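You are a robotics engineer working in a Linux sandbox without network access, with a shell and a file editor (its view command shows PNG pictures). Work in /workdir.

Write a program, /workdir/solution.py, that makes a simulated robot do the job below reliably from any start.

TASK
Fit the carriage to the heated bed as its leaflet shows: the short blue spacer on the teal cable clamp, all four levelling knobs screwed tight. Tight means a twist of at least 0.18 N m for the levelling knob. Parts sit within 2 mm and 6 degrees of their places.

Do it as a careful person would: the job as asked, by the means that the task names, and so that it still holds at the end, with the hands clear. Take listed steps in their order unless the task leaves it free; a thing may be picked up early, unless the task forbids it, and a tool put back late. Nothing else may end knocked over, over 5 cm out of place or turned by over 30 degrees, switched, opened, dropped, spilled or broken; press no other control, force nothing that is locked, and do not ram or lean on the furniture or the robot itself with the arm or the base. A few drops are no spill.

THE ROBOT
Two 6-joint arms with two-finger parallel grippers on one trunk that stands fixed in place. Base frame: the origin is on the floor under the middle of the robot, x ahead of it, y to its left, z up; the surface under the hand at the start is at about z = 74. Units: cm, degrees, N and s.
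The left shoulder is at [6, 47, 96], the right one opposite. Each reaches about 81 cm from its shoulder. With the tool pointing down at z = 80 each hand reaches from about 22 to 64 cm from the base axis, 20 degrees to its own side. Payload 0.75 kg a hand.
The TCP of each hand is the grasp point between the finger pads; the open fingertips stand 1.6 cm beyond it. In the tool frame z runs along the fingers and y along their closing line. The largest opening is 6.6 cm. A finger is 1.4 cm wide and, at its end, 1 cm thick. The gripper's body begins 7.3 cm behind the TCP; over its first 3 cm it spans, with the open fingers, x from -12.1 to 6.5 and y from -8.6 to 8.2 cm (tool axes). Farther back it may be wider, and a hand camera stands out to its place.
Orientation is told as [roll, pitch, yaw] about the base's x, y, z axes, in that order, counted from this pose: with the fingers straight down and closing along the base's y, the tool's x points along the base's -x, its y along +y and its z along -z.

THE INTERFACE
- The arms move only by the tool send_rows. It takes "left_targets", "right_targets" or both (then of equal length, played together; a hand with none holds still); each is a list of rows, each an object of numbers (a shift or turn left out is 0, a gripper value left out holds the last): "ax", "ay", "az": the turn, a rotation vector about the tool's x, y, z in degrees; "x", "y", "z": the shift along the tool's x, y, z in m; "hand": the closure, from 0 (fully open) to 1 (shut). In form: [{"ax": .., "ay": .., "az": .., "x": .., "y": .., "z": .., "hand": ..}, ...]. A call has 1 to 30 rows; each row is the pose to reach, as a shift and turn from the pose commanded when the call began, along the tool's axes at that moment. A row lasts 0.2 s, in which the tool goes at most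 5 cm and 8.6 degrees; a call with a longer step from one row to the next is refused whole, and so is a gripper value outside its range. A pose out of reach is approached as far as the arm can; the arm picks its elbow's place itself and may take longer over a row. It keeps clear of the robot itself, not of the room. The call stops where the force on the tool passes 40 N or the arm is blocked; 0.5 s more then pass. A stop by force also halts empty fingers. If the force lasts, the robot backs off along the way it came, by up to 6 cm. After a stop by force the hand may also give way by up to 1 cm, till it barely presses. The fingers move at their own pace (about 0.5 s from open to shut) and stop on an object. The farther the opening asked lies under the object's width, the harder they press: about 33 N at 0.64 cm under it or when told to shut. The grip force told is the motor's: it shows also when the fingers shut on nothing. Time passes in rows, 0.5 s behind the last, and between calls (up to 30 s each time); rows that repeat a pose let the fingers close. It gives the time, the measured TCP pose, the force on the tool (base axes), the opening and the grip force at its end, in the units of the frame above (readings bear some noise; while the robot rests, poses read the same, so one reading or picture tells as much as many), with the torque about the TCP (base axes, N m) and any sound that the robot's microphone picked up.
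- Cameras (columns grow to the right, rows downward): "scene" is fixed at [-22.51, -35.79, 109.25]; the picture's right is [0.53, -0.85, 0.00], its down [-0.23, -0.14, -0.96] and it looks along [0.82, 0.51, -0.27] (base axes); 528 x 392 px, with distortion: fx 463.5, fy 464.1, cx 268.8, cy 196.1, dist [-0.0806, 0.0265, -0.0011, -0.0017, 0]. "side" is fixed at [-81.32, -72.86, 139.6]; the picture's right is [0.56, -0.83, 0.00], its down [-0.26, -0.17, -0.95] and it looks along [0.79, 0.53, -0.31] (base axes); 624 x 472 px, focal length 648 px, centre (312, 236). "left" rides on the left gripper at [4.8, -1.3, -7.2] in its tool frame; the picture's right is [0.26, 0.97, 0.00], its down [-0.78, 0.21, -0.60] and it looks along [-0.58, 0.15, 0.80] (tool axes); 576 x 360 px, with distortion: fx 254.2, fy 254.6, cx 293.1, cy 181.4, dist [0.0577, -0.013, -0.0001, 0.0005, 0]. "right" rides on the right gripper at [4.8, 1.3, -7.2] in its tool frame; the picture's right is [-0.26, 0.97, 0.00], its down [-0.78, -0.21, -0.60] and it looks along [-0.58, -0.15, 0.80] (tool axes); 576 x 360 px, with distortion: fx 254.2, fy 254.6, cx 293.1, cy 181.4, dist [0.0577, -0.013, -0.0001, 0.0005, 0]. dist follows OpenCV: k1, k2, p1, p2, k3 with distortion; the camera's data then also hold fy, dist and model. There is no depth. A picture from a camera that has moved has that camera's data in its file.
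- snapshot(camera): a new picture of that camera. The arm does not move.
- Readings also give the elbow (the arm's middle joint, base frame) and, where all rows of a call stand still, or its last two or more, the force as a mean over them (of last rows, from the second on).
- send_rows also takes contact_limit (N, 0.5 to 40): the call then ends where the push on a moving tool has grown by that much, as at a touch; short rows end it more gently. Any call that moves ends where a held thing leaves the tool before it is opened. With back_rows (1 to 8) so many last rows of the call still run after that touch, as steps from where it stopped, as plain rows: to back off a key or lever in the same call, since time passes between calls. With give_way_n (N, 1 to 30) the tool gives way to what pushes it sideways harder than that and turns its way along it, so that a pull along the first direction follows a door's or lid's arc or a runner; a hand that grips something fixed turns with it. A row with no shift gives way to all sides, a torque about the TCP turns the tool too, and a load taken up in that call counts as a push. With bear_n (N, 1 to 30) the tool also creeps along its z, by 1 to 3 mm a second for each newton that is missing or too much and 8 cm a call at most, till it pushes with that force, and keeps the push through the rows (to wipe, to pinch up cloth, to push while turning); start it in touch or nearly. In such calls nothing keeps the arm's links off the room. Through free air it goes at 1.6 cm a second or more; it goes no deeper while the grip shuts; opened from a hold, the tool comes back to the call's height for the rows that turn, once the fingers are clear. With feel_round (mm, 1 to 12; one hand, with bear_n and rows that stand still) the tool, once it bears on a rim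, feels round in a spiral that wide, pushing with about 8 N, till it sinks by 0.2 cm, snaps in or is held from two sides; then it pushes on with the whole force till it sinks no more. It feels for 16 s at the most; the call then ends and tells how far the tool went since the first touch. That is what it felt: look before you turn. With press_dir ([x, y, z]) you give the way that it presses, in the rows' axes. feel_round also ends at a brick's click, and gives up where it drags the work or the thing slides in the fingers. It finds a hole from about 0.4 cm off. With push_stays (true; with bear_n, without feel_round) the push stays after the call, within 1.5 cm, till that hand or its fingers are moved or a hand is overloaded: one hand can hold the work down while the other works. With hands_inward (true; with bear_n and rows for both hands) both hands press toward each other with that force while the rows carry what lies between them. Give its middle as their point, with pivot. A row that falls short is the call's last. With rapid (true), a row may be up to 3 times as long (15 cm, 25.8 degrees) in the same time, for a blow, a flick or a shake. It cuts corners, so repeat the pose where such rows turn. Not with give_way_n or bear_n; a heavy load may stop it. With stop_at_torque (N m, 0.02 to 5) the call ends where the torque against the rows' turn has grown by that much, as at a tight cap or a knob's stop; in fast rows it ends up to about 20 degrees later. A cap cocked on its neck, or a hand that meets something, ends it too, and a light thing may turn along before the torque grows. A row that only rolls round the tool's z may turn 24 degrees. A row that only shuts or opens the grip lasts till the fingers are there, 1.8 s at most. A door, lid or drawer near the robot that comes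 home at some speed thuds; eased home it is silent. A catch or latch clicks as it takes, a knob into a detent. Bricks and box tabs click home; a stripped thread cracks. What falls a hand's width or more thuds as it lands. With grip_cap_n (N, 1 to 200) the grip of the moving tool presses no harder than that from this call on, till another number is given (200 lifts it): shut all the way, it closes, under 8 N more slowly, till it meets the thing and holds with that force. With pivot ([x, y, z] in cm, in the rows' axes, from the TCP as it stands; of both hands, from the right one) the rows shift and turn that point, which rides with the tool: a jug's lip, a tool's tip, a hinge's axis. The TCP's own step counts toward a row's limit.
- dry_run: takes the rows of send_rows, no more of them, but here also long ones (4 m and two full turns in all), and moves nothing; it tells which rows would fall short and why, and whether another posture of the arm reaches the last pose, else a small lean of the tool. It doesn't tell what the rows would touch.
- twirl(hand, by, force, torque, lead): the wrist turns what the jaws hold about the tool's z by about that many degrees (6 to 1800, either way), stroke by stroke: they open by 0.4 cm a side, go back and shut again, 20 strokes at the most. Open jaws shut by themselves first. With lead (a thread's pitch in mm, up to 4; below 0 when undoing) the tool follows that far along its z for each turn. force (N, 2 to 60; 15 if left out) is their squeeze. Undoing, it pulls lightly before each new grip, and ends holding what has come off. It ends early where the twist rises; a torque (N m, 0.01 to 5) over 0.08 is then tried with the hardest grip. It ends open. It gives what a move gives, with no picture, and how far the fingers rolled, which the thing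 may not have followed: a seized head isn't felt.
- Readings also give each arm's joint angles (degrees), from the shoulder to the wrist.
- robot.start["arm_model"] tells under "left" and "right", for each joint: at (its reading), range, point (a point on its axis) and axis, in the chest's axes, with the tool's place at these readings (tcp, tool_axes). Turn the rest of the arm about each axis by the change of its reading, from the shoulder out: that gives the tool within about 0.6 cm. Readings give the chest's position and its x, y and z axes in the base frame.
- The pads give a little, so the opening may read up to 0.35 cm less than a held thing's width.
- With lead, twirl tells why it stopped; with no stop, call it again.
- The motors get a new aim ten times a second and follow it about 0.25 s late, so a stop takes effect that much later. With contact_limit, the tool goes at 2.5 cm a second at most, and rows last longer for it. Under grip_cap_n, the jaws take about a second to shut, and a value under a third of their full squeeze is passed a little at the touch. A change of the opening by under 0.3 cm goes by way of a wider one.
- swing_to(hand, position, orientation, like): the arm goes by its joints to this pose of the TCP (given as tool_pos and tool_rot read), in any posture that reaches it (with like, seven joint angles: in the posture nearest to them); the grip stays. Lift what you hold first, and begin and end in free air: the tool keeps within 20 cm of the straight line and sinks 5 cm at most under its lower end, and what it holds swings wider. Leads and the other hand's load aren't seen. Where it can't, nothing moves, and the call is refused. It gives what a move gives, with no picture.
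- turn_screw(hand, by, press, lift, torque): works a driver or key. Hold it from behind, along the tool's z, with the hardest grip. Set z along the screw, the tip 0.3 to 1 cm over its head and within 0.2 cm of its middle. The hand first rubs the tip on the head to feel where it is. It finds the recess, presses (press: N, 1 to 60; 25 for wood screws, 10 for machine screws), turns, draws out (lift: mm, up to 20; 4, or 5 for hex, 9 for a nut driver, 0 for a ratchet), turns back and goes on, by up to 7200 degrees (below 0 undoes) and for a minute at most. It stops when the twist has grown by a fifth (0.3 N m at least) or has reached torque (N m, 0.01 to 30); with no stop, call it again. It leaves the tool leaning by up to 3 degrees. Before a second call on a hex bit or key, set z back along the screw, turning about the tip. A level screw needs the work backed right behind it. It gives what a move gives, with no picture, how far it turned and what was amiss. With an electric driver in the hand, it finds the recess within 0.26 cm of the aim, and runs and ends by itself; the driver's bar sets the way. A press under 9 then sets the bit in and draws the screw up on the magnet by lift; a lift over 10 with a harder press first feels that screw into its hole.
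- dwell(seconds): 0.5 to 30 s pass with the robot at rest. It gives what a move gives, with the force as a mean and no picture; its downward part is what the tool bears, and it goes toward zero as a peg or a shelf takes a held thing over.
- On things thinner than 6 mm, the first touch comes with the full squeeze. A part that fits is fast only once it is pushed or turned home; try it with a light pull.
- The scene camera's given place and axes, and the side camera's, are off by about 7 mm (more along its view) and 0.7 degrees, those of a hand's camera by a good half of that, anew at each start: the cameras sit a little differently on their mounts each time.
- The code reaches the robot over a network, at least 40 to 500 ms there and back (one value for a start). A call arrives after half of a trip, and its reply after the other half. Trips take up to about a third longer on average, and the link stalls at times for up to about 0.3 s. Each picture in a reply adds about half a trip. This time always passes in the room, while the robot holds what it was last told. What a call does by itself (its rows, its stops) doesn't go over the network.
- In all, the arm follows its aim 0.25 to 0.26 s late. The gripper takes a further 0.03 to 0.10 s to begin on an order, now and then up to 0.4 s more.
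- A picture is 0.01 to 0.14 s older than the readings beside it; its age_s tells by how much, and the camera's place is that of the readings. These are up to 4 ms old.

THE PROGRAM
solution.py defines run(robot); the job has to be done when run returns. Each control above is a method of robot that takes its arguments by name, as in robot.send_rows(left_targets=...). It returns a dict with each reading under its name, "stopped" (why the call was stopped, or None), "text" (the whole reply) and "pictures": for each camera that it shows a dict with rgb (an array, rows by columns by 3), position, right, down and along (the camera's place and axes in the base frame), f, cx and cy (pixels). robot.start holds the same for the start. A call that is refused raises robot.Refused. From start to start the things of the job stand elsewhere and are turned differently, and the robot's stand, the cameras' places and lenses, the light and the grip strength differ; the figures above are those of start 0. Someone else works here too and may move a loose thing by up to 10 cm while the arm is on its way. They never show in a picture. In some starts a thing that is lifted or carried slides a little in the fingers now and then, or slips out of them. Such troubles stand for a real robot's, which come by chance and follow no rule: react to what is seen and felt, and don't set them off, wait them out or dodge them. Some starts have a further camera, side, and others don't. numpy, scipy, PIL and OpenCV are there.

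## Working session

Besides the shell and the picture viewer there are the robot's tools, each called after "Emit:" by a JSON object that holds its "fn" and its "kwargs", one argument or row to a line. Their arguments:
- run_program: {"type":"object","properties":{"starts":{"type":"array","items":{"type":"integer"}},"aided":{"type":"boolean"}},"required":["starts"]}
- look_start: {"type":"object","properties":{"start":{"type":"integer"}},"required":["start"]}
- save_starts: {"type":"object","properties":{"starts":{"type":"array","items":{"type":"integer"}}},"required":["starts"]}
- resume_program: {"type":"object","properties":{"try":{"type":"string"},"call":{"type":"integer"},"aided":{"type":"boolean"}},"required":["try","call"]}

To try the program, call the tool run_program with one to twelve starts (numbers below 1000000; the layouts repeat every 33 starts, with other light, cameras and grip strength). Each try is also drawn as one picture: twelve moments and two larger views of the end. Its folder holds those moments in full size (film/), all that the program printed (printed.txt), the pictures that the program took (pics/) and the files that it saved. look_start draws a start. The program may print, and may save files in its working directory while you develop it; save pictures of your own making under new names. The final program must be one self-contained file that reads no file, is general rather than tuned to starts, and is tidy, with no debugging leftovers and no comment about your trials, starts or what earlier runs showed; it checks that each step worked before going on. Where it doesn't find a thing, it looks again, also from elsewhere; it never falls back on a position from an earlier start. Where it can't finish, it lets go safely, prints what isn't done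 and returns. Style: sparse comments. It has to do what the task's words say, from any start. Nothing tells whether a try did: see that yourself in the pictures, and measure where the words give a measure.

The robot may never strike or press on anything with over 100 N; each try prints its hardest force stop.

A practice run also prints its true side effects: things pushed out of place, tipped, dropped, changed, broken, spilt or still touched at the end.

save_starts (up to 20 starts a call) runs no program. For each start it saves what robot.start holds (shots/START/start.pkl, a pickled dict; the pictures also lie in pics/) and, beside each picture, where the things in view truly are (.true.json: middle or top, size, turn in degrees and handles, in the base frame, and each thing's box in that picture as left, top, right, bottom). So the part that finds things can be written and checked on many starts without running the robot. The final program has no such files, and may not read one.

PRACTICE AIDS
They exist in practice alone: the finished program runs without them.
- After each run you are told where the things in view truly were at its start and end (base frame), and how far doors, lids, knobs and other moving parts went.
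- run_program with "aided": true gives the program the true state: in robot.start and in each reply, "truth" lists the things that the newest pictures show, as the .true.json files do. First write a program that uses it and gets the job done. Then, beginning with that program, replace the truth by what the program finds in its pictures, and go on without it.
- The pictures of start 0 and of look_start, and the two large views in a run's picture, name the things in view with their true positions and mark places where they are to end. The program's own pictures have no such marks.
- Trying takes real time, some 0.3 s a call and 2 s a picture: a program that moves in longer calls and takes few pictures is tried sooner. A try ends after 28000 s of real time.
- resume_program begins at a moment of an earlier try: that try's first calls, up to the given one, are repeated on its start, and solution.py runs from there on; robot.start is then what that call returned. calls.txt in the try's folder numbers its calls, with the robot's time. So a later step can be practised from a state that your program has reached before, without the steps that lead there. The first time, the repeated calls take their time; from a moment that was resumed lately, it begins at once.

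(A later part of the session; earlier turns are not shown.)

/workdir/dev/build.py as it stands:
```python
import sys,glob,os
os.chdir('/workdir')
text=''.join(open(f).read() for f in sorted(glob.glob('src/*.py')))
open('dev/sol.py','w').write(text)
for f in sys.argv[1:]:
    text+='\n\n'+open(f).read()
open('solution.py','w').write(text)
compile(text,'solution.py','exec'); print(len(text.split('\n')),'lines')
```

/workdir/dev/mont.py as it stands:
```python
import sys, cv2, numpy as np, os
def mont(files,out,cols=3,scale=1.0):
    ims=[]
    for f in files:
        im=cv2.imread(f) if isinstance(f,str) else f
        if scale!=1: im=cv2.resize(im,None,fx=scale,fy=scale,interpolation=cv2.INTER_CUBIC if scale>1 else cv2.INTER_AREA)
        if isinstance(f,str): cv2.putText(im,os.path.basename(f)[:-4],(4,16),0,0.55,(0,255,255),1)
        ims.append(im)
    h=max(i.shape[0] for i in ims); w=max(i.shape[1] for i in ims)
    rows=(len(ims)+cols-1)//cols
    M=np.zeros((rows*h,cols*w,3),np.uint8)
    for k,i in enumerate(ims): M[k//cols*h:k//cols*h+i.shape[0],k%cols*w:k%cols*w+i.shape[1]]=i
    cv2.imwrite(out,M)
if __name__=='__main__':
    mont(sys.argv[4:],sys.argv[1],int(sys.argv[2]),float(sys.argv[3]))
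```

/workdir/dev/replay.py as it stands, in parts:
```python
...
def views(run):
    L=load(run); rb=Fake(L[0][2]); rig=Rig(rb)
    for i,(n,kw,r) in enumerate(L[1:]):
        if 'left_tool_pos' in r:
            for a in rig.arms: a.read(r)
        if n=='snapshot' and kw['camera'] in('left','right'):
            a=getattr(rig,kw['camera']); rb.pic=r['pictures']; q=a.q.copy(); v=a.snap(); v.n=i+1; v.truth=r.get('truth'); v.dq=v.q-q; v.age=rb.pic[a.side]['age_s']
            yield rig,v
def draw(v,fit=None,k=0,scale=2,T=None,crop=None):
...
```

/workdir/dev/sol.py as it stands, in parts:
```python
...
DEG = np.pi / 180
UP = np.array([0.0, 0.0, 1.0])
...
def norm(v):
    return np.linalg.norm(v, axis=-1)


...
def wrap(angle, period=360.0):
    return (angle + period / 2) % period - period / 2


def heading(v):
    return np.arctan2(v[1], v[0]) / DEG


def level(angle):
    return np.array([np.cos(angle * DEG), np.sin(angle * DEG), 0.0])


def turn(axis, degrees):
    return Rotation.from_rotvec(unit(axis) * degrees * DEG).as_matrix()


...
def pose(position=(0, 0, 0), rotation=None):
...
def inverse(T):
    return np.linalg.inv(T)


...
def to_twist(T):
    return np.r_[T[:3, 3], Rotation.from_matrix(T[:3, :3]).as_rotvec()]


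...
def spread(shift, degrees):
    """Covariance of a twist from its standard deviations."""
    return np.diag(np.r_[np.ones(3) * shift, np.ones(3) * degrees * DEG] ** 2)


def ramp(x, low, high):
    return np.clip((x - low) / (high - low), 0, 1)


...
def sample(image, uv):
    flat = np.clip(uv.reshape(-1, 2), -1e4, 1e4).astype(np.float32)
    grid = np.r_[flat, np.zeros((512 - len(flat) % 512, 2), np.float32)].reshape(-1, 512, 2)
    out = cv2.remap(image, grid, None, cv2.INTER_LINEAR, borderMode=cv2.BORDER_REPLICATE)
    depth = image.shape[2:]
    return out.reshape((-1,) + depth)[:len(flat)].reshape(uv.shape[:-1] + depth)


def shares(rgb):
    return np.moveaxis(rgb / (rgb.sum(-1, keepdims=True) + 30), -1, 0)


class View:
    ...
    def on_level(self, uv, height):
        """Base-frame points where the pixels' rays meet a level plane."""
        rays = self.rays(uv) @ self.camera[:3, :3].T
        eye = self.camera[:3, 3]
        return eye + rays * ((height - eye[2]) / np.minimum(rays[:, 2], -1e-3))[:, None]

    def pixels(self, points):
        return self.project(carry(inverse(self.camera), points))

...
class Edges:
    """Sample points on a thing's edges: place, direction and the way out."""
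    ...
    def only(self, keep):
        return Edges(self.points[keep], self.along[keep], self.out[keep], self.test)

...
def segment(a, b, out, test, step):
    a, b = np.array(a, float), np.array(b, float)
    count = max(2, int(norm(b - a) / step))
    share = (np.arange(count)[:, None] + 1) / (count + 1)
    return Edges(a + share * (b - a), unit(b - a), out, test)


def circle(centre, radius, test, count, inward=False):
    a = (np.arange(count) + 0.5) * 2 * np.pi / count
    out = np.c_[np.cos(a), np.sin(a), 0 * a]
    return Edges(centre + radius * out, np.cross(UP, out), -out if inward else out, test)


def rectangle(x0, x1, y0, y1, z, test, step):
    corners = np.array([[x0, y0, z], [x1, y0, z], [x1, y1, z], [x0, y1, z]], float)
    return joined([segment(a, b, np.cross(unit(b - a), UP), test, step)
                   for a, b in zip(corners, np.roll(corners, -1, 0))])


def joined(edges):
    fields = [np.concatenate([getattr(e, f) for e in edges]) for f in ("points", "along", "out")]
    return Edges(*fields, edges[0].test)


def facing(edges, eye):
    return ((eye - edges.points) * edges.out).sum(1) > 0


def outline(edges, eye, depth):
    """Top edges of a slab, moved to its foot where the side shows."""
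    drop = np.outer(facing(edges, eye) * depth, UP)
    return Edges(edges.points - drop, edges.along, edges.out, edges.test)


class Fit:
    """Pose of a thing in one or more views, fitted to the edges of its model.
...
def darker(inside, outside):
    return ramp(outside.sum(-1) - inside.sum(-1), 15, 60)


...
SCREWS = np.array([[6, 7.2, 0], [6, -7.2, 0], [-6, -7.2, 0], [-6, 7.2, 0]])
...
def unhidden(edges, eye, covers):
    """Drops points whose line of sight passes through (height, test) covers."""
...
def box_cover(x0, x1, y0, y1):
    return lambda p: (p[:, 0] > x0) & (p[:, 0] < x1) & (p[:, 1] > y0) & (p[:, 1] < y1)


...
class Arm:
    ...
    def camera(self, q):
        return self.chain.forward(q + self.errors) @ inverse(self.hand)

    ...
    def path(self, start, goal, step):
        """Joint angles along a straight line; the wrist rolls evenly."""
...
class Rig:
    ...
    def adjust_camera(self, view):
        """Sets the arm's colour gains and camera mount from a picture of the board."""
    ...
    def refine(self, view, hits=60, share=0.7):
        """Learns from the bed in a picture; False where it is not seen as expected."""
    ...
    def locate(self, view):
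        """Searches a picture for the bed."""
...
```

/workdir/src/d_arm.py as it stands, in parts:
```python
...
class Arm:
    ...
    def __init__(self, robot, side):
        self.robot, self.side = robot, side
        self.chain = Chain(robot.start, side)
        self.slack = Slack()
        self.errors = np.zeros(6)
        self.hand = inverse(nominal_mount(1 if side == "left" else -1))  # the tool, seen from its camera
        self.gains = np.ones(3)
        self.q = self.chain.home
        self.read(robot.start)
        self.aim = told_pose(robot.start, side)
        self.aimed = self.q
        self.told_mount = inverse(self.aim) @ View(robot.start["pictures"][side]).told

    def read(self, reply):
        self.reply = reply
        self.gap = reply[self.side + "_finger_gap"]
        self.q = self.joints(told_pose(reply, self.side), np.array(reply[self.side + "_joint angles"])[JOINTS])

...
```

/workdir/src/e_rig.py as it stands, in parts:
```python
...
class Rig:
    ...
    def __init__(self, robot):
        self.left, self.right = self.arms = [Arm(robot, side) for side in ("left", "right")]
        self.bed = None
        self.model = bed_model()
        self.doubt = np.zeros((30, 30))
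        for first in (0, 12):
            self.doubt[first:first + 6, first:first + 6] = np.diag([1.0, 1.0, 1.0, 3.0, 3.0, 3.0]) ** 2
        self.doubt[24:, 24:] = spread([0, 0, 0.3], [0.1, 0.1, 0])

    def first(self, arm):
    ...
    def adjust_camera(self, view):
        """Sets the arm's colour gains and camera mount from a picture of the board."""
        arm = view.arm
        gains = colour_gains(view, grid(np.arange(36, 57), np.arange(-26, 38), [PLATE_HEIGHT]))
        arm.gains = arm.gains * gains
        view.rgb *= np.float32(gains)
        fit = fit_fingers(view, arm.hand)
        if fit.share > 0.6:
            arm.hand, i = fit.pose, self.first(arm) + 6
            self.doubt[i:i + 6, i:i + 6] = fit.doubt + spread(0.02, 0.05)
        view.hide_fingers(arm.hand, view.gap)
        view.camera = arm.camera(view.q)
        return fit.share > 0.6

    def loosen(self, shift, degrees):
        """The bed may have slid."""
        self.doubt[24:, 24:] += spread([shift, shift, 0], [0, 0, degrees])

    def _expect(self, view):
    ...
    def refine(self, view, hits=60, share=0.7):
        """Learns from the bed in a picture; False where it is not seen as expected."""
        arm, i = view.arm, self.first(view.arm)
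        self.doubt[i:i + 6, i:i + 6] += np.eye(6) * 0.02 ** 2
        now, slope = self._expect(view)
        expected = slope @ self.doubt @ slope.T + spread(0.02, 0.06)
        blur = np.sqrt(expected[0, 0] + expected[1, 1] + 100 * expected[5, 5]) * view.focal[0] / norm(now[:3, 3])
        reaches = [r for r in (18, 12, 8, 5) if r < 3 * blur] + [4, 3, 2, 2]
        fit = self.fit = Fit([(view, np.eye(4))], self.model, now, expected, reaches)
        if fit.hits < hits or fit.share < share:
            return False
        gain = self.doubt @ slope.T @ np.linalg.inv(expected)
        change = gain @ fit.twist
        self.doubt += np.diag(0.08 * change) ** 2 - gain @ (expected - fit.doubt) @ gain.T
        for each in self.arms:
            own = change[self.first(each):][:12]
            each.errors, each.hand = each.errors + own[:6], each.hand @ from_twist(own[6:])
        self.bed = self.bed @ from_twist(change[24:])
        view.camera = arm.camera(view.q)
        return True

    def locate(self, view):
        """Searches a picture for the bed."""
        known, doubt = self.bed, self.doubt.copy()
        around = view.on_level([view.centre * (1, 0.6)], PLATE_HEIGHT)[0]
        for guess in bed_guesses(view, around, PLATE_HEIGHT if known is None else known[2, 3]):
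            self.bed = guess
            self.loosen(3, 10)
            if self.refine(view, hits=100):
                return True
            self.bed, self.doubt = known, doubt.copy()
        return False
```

View /workdir/tmp/m.png

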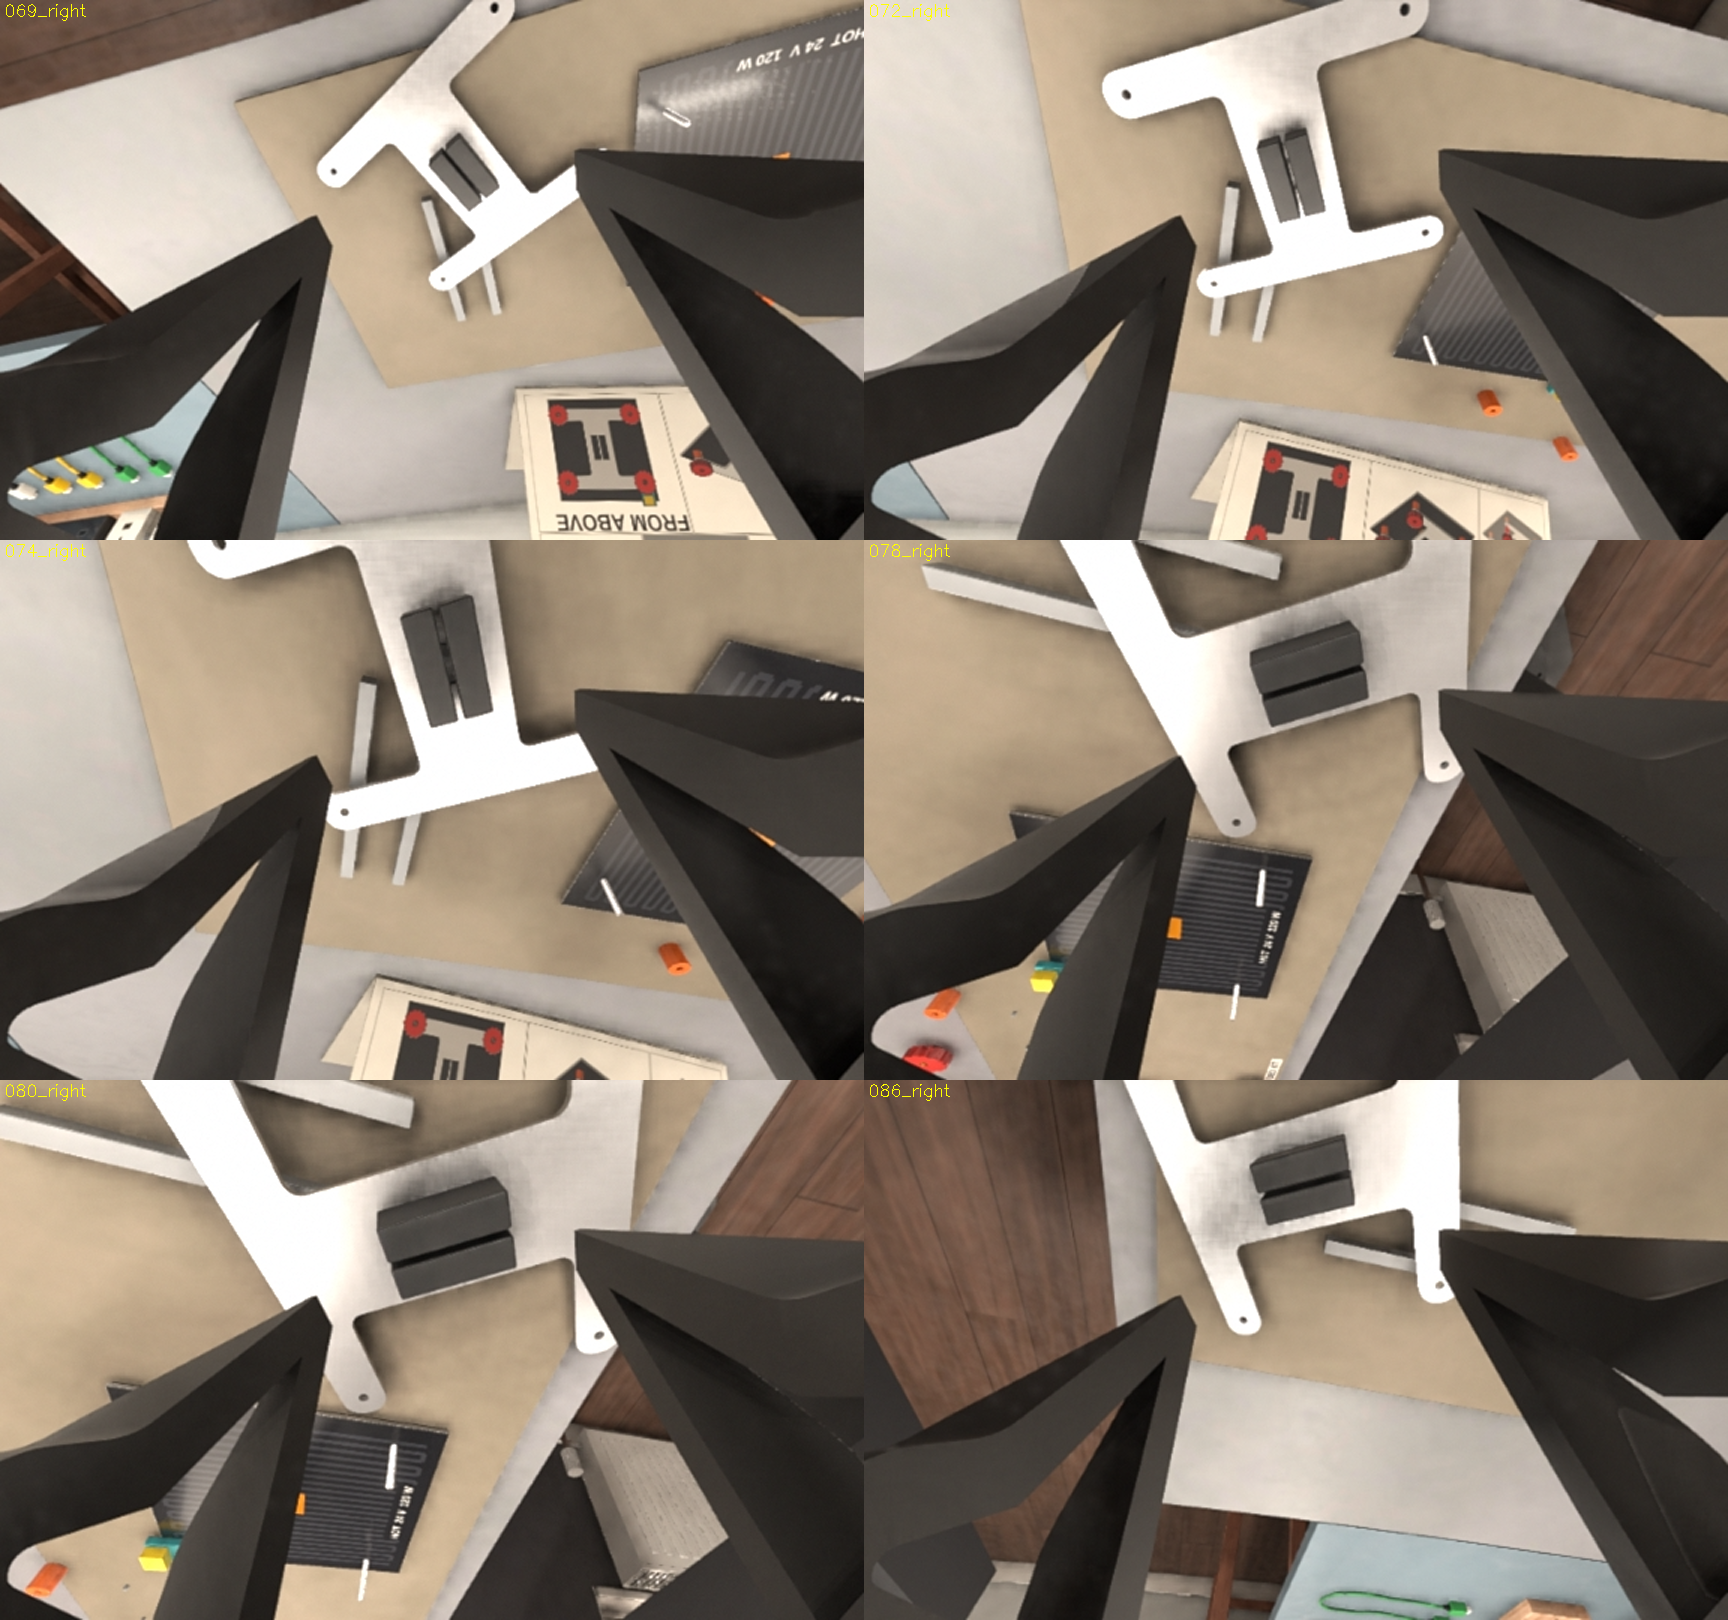

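View /workdir/tmp/z.png

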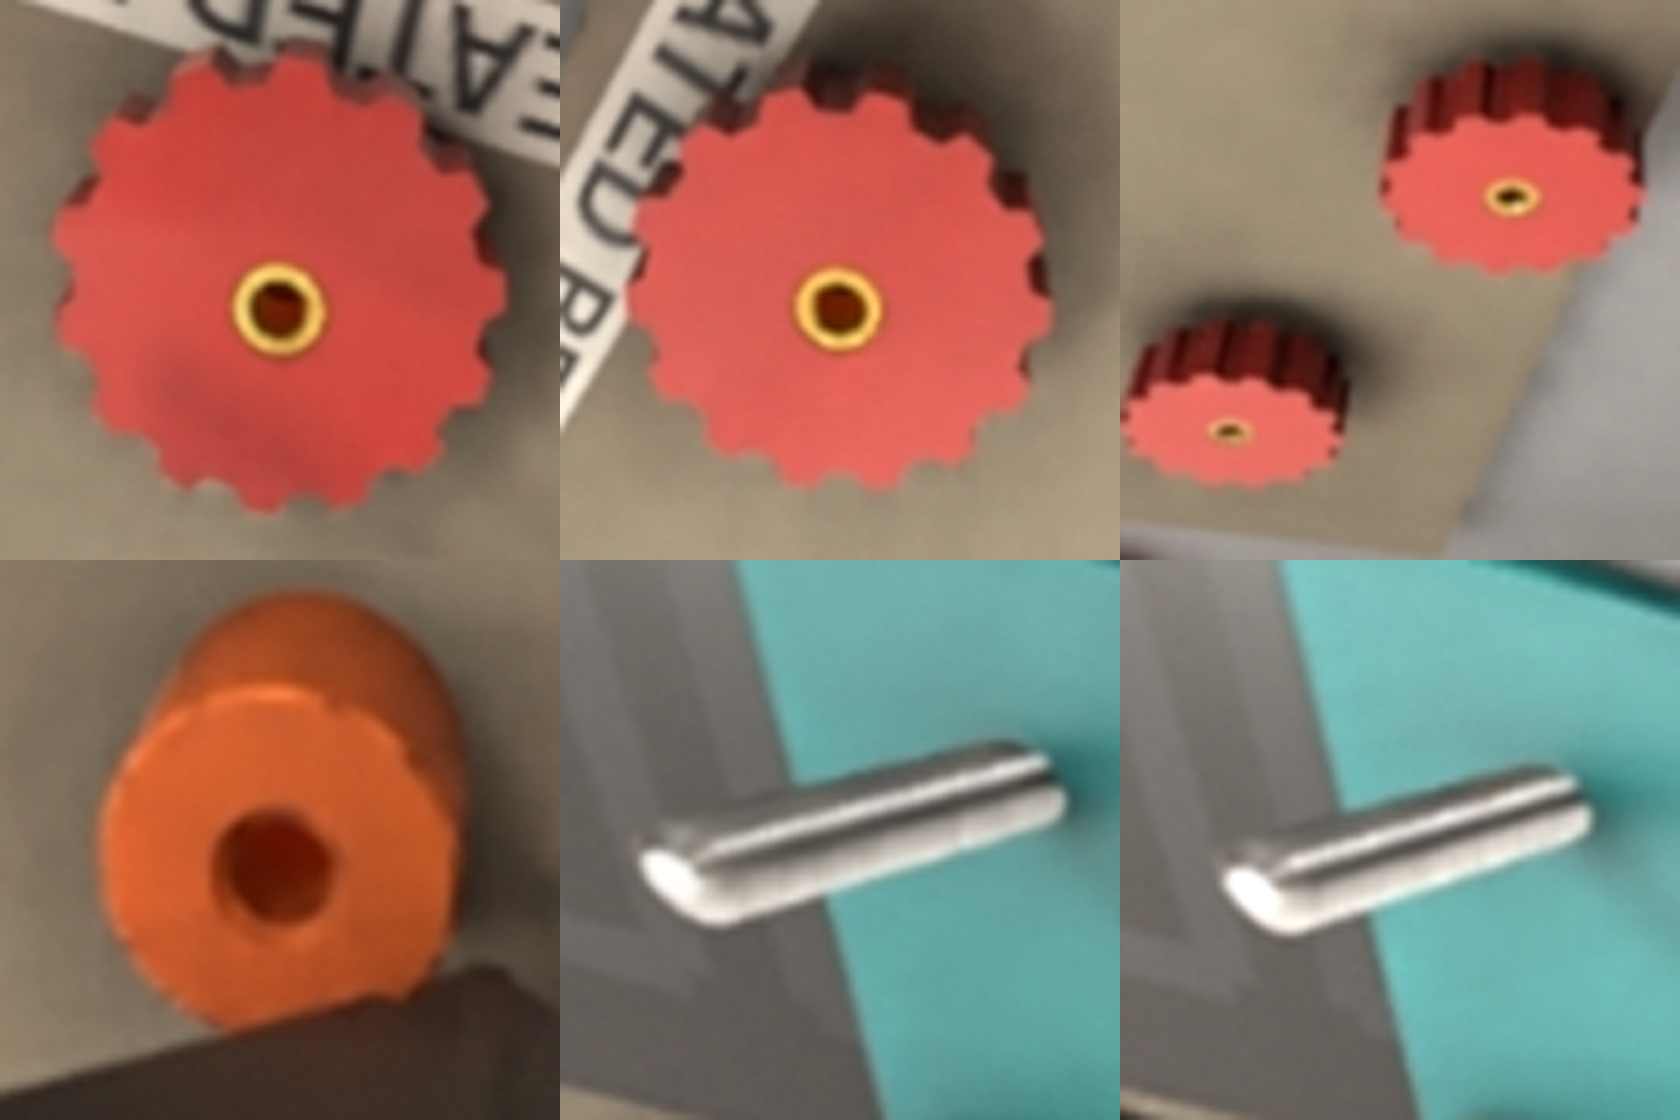

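```bash
cd /workdir; cat > tmp/t4.py <<'E'
import sys; sys.path.insert(0,'dev')
from replay import *
done=set(); V=[]
for rig,v in views('runs/010_start0'):
    a=v.arm
    if a.side not in done:
        rig.adjust_camera(v); done.add(a.side); ok=rig.locate(v)
    elif v.n<20: ok=rig.refine(v)
    V.append(v)
for v in V: v.camera=v.arm.camera(v.q)
pickle.dump((V,rig),open('tmp/v010.pkl','wb'))
print([(i,v.n,v.arm.side) for i,v in enumerate(V)])
v=V[9]; c=v.on_level([[274,100.5]],rig.bed[2,3]+1.2)[0]; print(c)
a=np.arange(0,360,1.)*DEG; r=np.arange(0,2.3,.01)
P=c+np.stack([np.outer(r,np.cos(a)),np.outer(r,np.sin(a)),0*np.outer(r,a)],-1)
pol=sample(v.rgb,v.pixels(P)); red=(pol[...,0]-pol[...,1]>70)&(pol[...,0]>165)
R=np.array([r[np.flatnonzero(red[:,k]).max()] for k in range(360)]); print(R[:80])
print(pol[:50].mean(1)[::2].round(0).T)
cv2.imwrite('tmp/z.png',cv2.resize(np.uint8(pol.clip(0,255))[:,:,::-1],None,fx=4,fy=2))
E
python3 tmp/t4.py
```

```text
Traceback (most recent call last):
  File "/workdir/tmp/t4.py", line 11, in <module>
    pickle.dump((V,rig),open('tmp/v010.pkl','wb'))
    ~~~~~~~~~~~^^^^^^^^^^^^^^^^^^^^^^^^^^^^^^^^^^^
AttributeError: Can't get local object 'bed_model.<locals>.model'
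```

View /workdir/tmp/z.png

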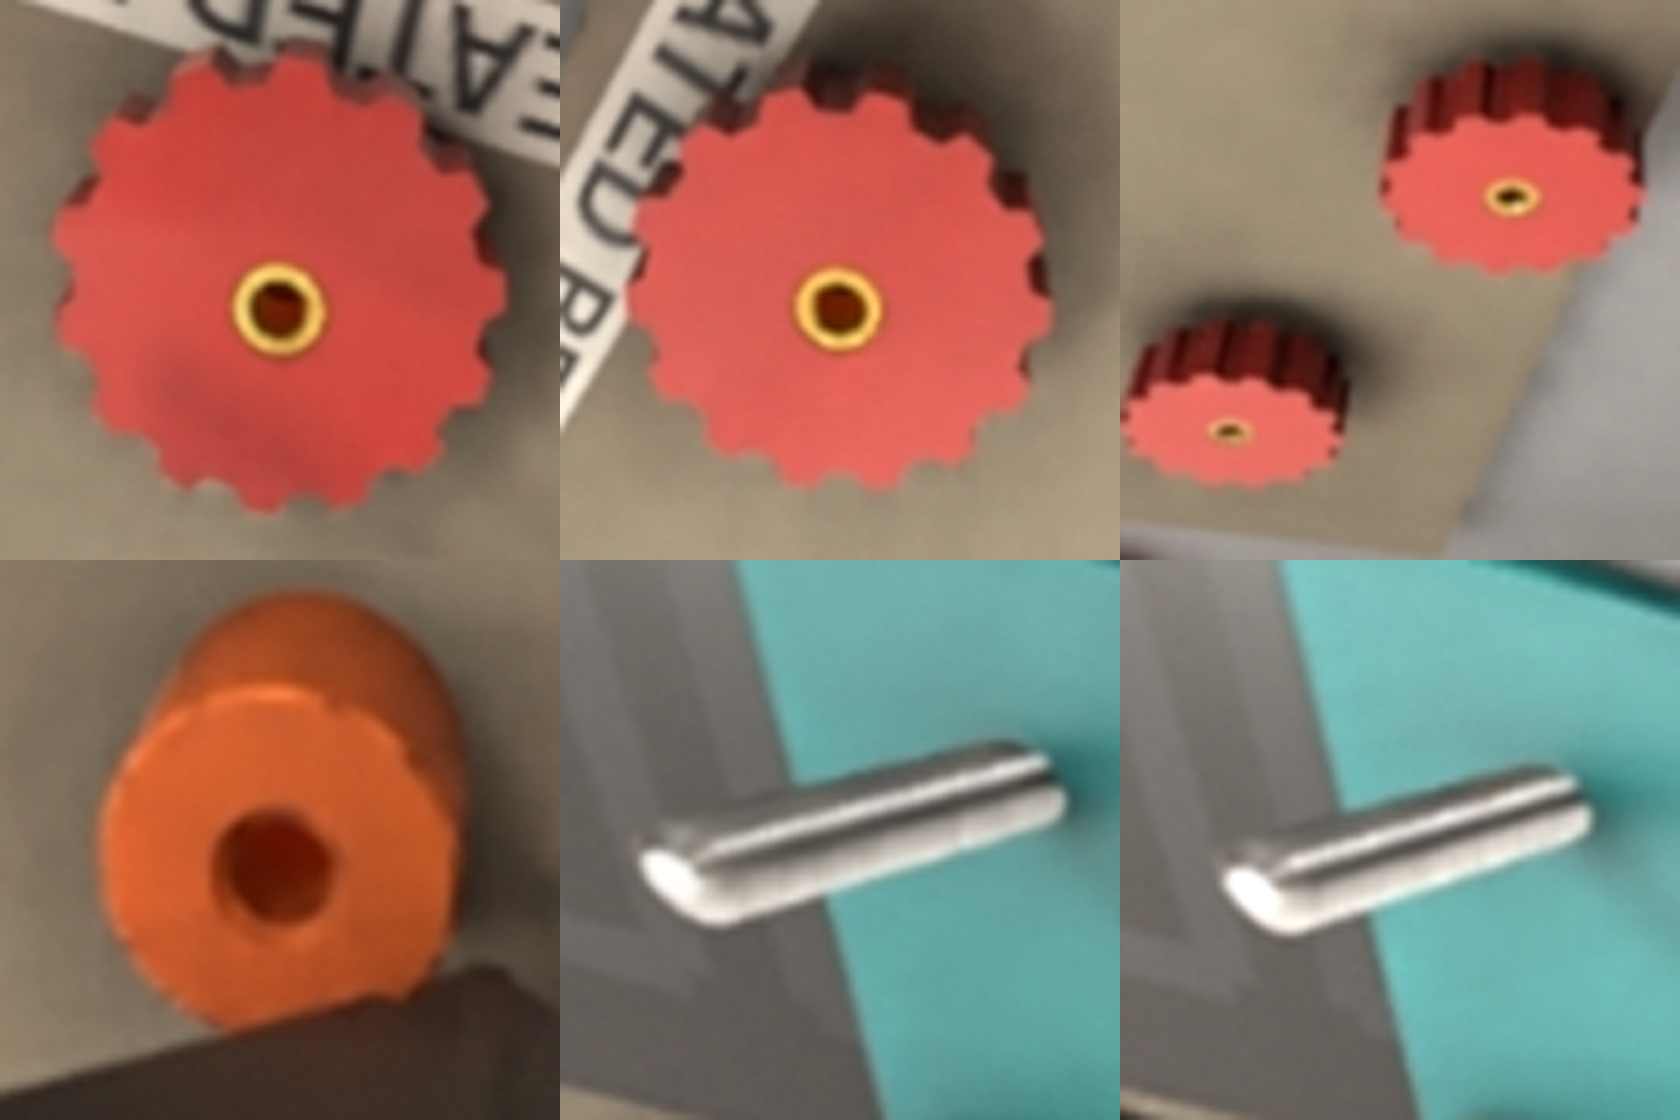

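```bash
cd /workdir; python3 - <<'E'
s=open('src/e_rig.py').read()
s=s.replace('''        self.doubt = np.zeros((30, 30))
        for first in (0, 12):
            self.doubt[first:first + 6, first:first + 6] = np.diag([1.0, 1.0, 1.0, 3.0, 3.0, 3.0]) ** 2
        self.doubt[24:, 24:] = spread([0, 0, 0.3], [0.1, 0.1, 0])
''','''        self.prior = np.zeros((30, 30))
        for first in (0, 12):
            self.prior[first:first + 6, first:first + 6] = np.diag([1.0, 1.0, 1.0, 3.0, 3.0, 3.0]) ** 2
        self.prior[24:, 24:] = spread([0, 0, 0.3], [0.1, 0.1, 0])
        self.doubt = self.prior.copy()
''')
s=s.replace('''            self.doubt[i:i + 6, i:i + 6] = fit.doubt + spread(0.02, 0.05)
''','''            self.prior[i:i + 6, i:i + 6] = self.doubt[i:i + 6, i:i + 6] = fit.doubt + spread(0.02, 0.05)
''')
s=s.replace('''        self.doubt[i:i + 6, i:i + 6] += np.eye(6) * 0.02 ** 2
        now, slope = self._expect(view)
        expected = slope @ self.doubt @ slope.T + spread(0.02, 0.06)
''','''        wander = 0.015 + 0.003 * min(norm((view.q - arm.last_seen)[:3]), 30)
        self.doubt[i:i + 6, i:i + 6] += np.eye(6) * wander ** 2
        arm.last_seen = view.q
        now, slope = self._expect(view)
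        expected = slope @ self.doubt @ slope.T + spread(0.025, 0.1)
''')
s=s.replace('''    def locate(self''','''    def relearn(self, views):
        """Goes over the first pictures again, now that the errors are roughly known."""
        self.doubt = self.prior.copy()
        self.loosen(1, 2)
        return sum(self.refine(view) for view in views)

    def locate(self''')
open('src/e_rig.py','w').write(s)
s=open('src/d_arm.py').read()
s=s.replace("self.q = self.chain.home\n","self.q = self.last_seen = self.chain.home\n")
open('src/d_arm.py','w').write(s)
E
python3 dev/build.py; cat >> dev/replay.py <<'E'
def calibrated(run,upto=20,verbose=False):
    done=set(); V=[]; first=[]
    for rig,v in views(run):
        a=v.arm
        if v.n<upto:
            if a.side not in done: rig.adjust_camera(v); done.add(a.side); ok=rig.locate(v)
            else: ok=rig.refine(v)
            first.append(v)
        elif first:
            rig.relearn(first); first=[]
        V.append(v)
    for v in V: v.camera=v.arm.camera(v.q)
    if verbose: print([(i,v.n,v.arm.side[0]) for i,v in enumerate(V)],rig.bed[:3,3],heading(rig.bed[:3,0]),[a.errors for a in rig.arms])
    return rig,V
E
cat > tmp/t4.py <<'E'
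import sys; sys.path.insert(0,'dev')
from replay import *
rig,V=calibrated('runs/010_start0',verbose=True)
v=V[9]; c=v.on_level([[274,100.5]],rig.bed[2,3]+1.2)[0]; print(c)
a=np.arange(0,360,1.)*DEG; r=np.arange(0,2.3,.01)
P=c+np.stack([np.outer(r,np.cos(a)),np.outer(r,np.sin(a)),0*np.outer(r,a)],-1)
pol=sample(v.rgb,v.pixels(P)); red=(pol[...,0]-pol[...,1]>70)&(pol[...,0]>165)
R=np.array([r[np.flatnonzero(red[:,k]).max()] for k in range(360)]); print(R[:80])
print(pol[:50].mean(1)[::2].round(0).T)
cv2.imwrite('tmp/z.png',cv2.resize(np.uint8(pol.clip(0,255))[:,:,::-1],None,fx=4,fy=2))
E
python3 tmp/t4.py
```

```text
774 lines
[(0, 3, 'l'), (1, 5, 'l'), (2, 7, 'l'), (3, 9, 'l'), (4, 12, 'r'), (5, 14, 'r'), (6, 16, 'r'), (7, 18, 'r'), (8, 21, 'l'), (9, 23, 'l'), (10, 25, 'l'), (11, 28, 'l'), (12, 30, 'l'), (13, 32, 'l'), (14, 34, 'l'), (15, 36, 'l'), (16, 38, 'l'), (17, 40, 'l'), (18, 42, 'l'), (19, 44, 'l'), (20, 46, 'l'), (21, 48, 'l'), (22, 51, 'l'), (23, 54, 'r'), (24, 56, 'r'), (25, 58, 'r'), (26, 61, 'r'), (27, 63, 'r'), (28, 67, 'r')] [46.83  5.32 75.37] -0.18920304187497047 [array([-1.01, -0.17, -0.17,  2.68, -0.41,  3.66]), array([-0.31,  0.17, -0.46, -0.39,  0.46, -0.51])]
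[36.39 35.04 76.57]
[1.86 1.9  1.93 1.96 1.96 1.97 1.97 1.97 1.97 1.96 1.95 1.94 1.91 1.85 1.8  1.77 1.75 1.73 1.72 1.72 1.71 1.71 1.72 1.73 1.75 1.77 1.81 1.86 1.9  1.93 1.95 1.95 1.95 1.95 1.94 1.94 1.93 1.91 1.87
 1.84 1.8  1.78 1.77 1.76 1.76 1.76 1.76 1.76 1.77 1.78 1.79 1.83 1.87 1.91 1.93 1.94 1.95 1.95 1.95 1.95 1.95 1.94 1.93 1.91 1.88 1.81 1.77 1.75 1.74 1.74 1.74 1.74 1.73 1.73 1.74 1.74 1.76 1.8
 1.85 1.9 ]
[[105. 105. 104. 101.  98.  95.  92.  90.  91.  95. 103. 120. 142. 168. 193. 213. 225. 227. 221. 209. 198. 190. 187. 189. 193.]
 [ 30.  30.  29.  28.  27.  26.  26.  27.  32.  40.  52.  72.  97. 125. 151. 169. 178. 175. 161. 141. 120. 101.  87.  80.  77.]
 [  5.   5.   5.   4.   3.   2.   2.   2.   2.   4.   9.  20.  34.  52.  71.  85.  92.  92.  85.  75.  64.  57.  54.  56.  59.]]
```

View /workdir/tmp/z.png

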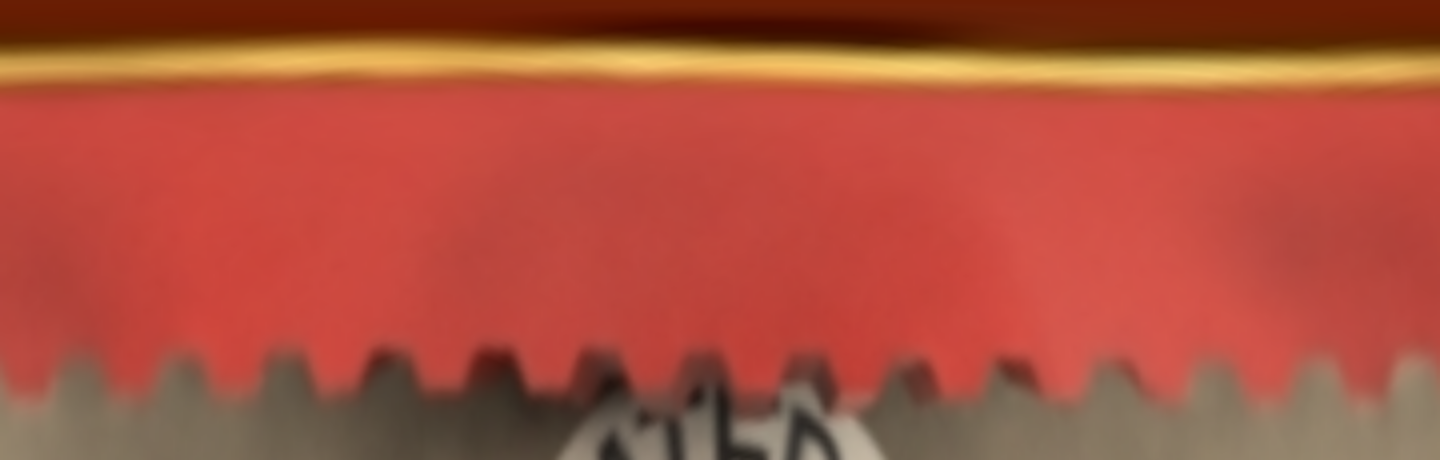

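```bash
cd /workdir; cat > src/c_parts.py <<'E'


# ---------------------------------------------------------------- spacers and knobs

class Kind:
    """A round part. Its frame sits at its middle, with z along its bore."""

    def __init__(self, name, radius, height, hue, hue_width):
        self.name, self.radius, self.height = name, radius, height
        self.hue, self.hue_width = hue, hue_width

    def tint(self, rgb):
        hsv = cv2.cvtColor(np.float32(rgb).reshape(-1, 1, 3), cv2.COLOR_RGB2HSV) if rgb.size else rgb
        hue, saturation, value = np.moveaxis(hsv.reshape(rgb.shape), -1, 0)
        near = ramp(np.abs(wrap(hue - self.hue)), self.hue_width + 3, self.hue_width)
        return near * ramp(saturation, 0.42, 0.52) * ramp(value, 25, 45)

    def outer_test(self, inside, outside):
        return self.tint(inside) * (1 - self.tint(outside))

    def face_test(self, inside, outside):
        return self.tint(inside) * np.maximum(1 - self.tint(outside), darker(outside, inside))

    def bore_test(self, inside, outside):
        return self.tint(inside) * darker(outside, inside)

    def sides(self, eye, radius, top, foot):
        spread_angle = np.arccos(min(1, radius / max(norm(eye[:2]), 1e-6))) / DEG
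        outs = [level(heading(eye) + s * spread_angle) for s in (-1, 1)]
        return [segment(radius * o + top * UP, radius * o + foot * UP, o, self.outer_test, 0.2)
                for o in outs if spread_angle > 65]

    def model(self, eye, reach):
        top = np.copysign(self.height / 2, eye[2])
        rim, foot = (circle(z * UP, self.radius, self.outer_test, 36) for z in (top, -top))
        end_on = np.sign(abs(eye[2]) - abs(top))
        edges = [rim.only(facing(rim, eye) != (end_on > 0)), foot.only(facing(foot, eye))]
        if abs(eye[2]) > 0.5 * norm(eye) and reach < 5:
            edges.append(circle(top * UP, 0.28, self.bore_test, 16, inward=True))
        return edges + self.sides(eye, self.radius, top, -top)


class Knob(Kind):
    TEETH = 14

    def teeth(self, radius, phase):
        angles = (np.arange(self.TEETH)[:, None] + phase + (-0.09, 0.09)).ravel() * 360 / self.TEETH
        out = np.array([level(a) for a in angles])
        return Edges(radius * out + self.height / 2 * UP, np.cross(UP, out), out, self.face_test)

    def flanks(self):
        sides = np.tile([-1, 1], self.TEETH)
        out = np.array([level(a) for a in (np.arange(2 * self.TEETH) // 2 + 0.25 * sides) * 360 / self.TEETH])
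        ahead = np.cross(UP, out) * sides[:, None]
        return Edges(1.85 * out + self.height / 2 * UP, out - 0.7 * ahead, ahead + 0.7 * out, self.face_test)

    def ring_test(self, inside, outside):
        return self.tint(inside) * (1 - self.tint(outside))

    def model(self, eye, reach):
        top = self.height / 2
        if reach > 3:
            rim, foot = (circle(z * UP, r, self.outer_test, 42) for z, r in ((top, 1.85), (top - 1.1, 1.9)))
            return [rim.only(~facing(rim, eye)), foot.only(facing(foot, eye)),
                    circle(top * UP, 0.39, self.ring_test, 12, inward=True)]
        return [self.teeth(1.95, 0), self.teeth(1.75, 0.5), self.flanks(),
                circle(top * UP, 0.39, self.ring_test, 20, inward=True)]


TALL = Kind("tall spacer", 0.8, 1.8, 20.5, 5.5)
SHORT = Kind("short spacer", 0.8, 1.2, 210, 15)
KNOB = Knob("levelling knob", 1.95, 1.5, 2, 10)


# ---------------------------------------------------------------- the carriage

ARM_HALF, SPINE_HALF, CARRIAGE_THICK = 1.1, 2.5, 0.3
BLOCK = np.array([2.0, 1.15, 1.8])


def metal_test(inside, outside):
    (ri, _, bi), (ro, _, bo) = shares(inside), shares(outside)
    plain = ramp(np.abs(ri - bi), 0.075, 0.05) * ramp(inside.sum(-1), 150, 220)
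    return plain * np.maximum(ramp((ro - bo) - (ri - bi), 0.015, 0.04), darker(outside, inside))


def block_test(inside, outside):
    return darker(inside, outside) * ramp(inside.sum(-1), 380, 300)


def carriage_cover(margin):
    def covered(p):
        x, y = np.abs(p.T)
        arm = np.hypot(x - 6, np.maximum(y - 7.2, 0)) < ARM_HALF + margin
        return arm | ((x < 6) & (y < SPINE_HALF + margin))
    return covered


def carriage_model(covers=()):
    """The carriage's frame lies on its plate's top; x runs along the spine."""
    lines, holes = [], []
    for screw in SCREWS:
        sx, sy, _ = flip = np.sign(screw)
        lines += [segment(flip * a, flip * b, flip * out, metal_test, 0.35) for a, b, out in (
            ((6 + ARM_HALF, 0, 0), (6 + ARM_HALF, 7.2, 0), (1, 0, 0)),
            ((6 - ARM_HALF, SPINE_HALF + 0.5, 0), (6 - ARM_HALF, 7.2, 0), (-1, 0, 0)),
            ((0, SPINE_HALF, 0), (5.5 - ARM_HALF, SPINE_HALF, 0), (0, 1, 0)))]
        end = circle(screw, ARM_HALF, metal_test, 20)
        lines.append(end.only(end.out[:, 1] * sy > 0))
        holes.append(circle(screw, 0.27, metal_test, 8, inward=True))
    plate, holes = joined(lines), joined(holes)
    block = rectangle(-BLOCK[0], BLOCK[0], -BLOCK[1], BLOCK[1], BLOCK[2], block_test, 0.3)
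    behind = [(z, box_cover(-2.3, 2.3, -1.45, 1.45)) for z in np.array([0.3, 0.6, 1]) * BLOCK[2]] + list(covers)

    def model(eye, reach):
        low = [plate] + [holes] * (reach < 3 and not covers)
        return [unhidden(e, eye, behind) for e in low] + [outline(block, eye, BLOCK[2])]

    return model
E
python3 dev/build.py; cat > tmp/t5.py <<'E'
import sys; sys.path.insert(0,'dev')
from replay import *
import sol
rig,V=calibrated('runs/010_start0')
off=rig.bed[:3,3]-(46.5,5.5,75.1)
def fit(vs,model,g,d,re): return Fit([(v,inverse(v.camera)) for v in vs],model,g,d,re)
ims=[]
def show(vs,f,r,sc):
    for k,v in enumerate(vs): ims.append(cv2.resize(draw(v,f,k,sc,inverse(v.camera)@f.pose,(v.pixels(f.pose[:3,3]),r)),(420,420)))
    print(f.pose[:3,3]-off,'axis',f.pose[:3,2],'yaw %.1f'%heading(f.pose[:3,0]),f.hits,round(f.share,2),np.sqrt(np.diag(f.doubt))*[1,1,1,57,57,57])
for vs in ([V[8],V[10]],[V[9]]):
    t=time.time()
    f=fit(vs,KNOB.model,pose(np.array([36.5,35.3,75.55])+off),spread(.5,[10,10,1]),(12,8,5,4))
    fs=[fit(vs,KNOB.model,f.pose@pose(rotation=turn(UP,a)),spread(.2,[6,6,5]),(3,2,2)) for a in (0,6.4,12.9,19.3)]
    print([round(x.share,2) for x in fs],time.time()-t); show(vs,max(fs,key=lambda f:f.share),60,4)
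for vs in ([V[11],V[12]],[V[15]]):
    f=fit(vs,TALL.model,pose(np.array([52,18.9,75.7])+off),spread(.5,[10,10,1]),(12,8,5,3,2,2)); show(vs,f,35,6)
vs=[V[12]]; f=fit(vs,TALL.model,pose(np.array([64.5,18.8,75.7])+off),spread(.5,[10,10,1]),(12,8,5,3,2,2)); show(vs,f,35,6)
vs=[V[11]]; f=fit(vs,SHORT.model,pose(np.array([55,29.6,75.4])+off),spread(.5,[10,10,1]),(12,8,5,3,2,2)); show(vs,f,35,6)
mont(ims,'tmp/z.png',4)
vs=V[23:]; g=pose(np.array([40.6,-15.4,75.8])+off,turn(UP,27))
f=fit(vs,carriage_model(),g,spread(1,6),(18,12,8,5,3,2,2)); ims=[]; print(f.pose[:3,3]-off,f.pose[:3,2],f.hits,f.share)
for v in vs:
    h=fit([v],carriage_model(),f.pose,spread(1,6),(5,3,2,2)); print(to_twist(inverse(f.pose)@h.pose)*[1,1,1,57,57,57],h.hits,round(h.share,2))
    ims.append(draw(v,h,0,2,inverse(v.camera)@h.pose)[:500,200:1000])
mont(ims,'tmp/m.png',2)
E
python3 tmp/t5.py
```

```text
893 lines
[0.92, 0.94, 0.95, 0.42] 0.20946145057678223
[36.09 35.24 75.6 ] axis [-0.02  0.01  1.  ] yaw 7.8 198 0.95 [0.01 0.01 0.02 0.74 0.86 0.33]
[0.45, 0.99, 0.99, 0.34] 0.1348094940185547
[36.03 35.2  75.68] axis [ 0.01 -0.01  1.  ] yaw 7.6 103 0.99 [0.02 0.01 0.05 1.07 1.03 0.34]
[52.05 19.01 75.28] axis [-0.   -0.01  1.  ] yaw 0.0 116 0.83 [0.02 0.01 0.09 0.58 0.74 0.99]
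[51.89 19.04 75.36] axis [-0.01 -0.02  1.  ] yaw -0.0 53 0.88 [0.03 0.01 0.08 0.58 0.79 0.99]
[64.89 18.9  75.33] axis [ 0.01 -0.01  1.  ] yaw 0.0 67 0.96 [0.15 0.01 0.11 1.23 2.35 0.99]
[55.08 29.89 75.11] axis [ 0.01 -0.04  1.  ] yaw 0.0 36 0.8 [0.09 0.17 0.27 3.04 2.37 0.99]
[ 40.57 -15.42  75.96] [-0.1   0.01  0.99] 861 0.6844197138314785
[ 0.01 -0.04  0.13  0.2   0.24 -0.23] 211 0.86
[ 0.02  0.04  0.04 -0.01 -0.14 -0.14] 235 0.88
[-0.03  0.   -0.07  0.44 -0.78  0.08] 136 0.79
[-0.17 -0.   -0.03 -0.14 -1.31 -0.35] 165 0.84
[-0.22  0.03 -0.05 -0.19 -1.44 -0.4 ] 138 0.81
[-0.02 -0.17 -0.06  0.09 -0.4  -0.24] 172 0.87
```

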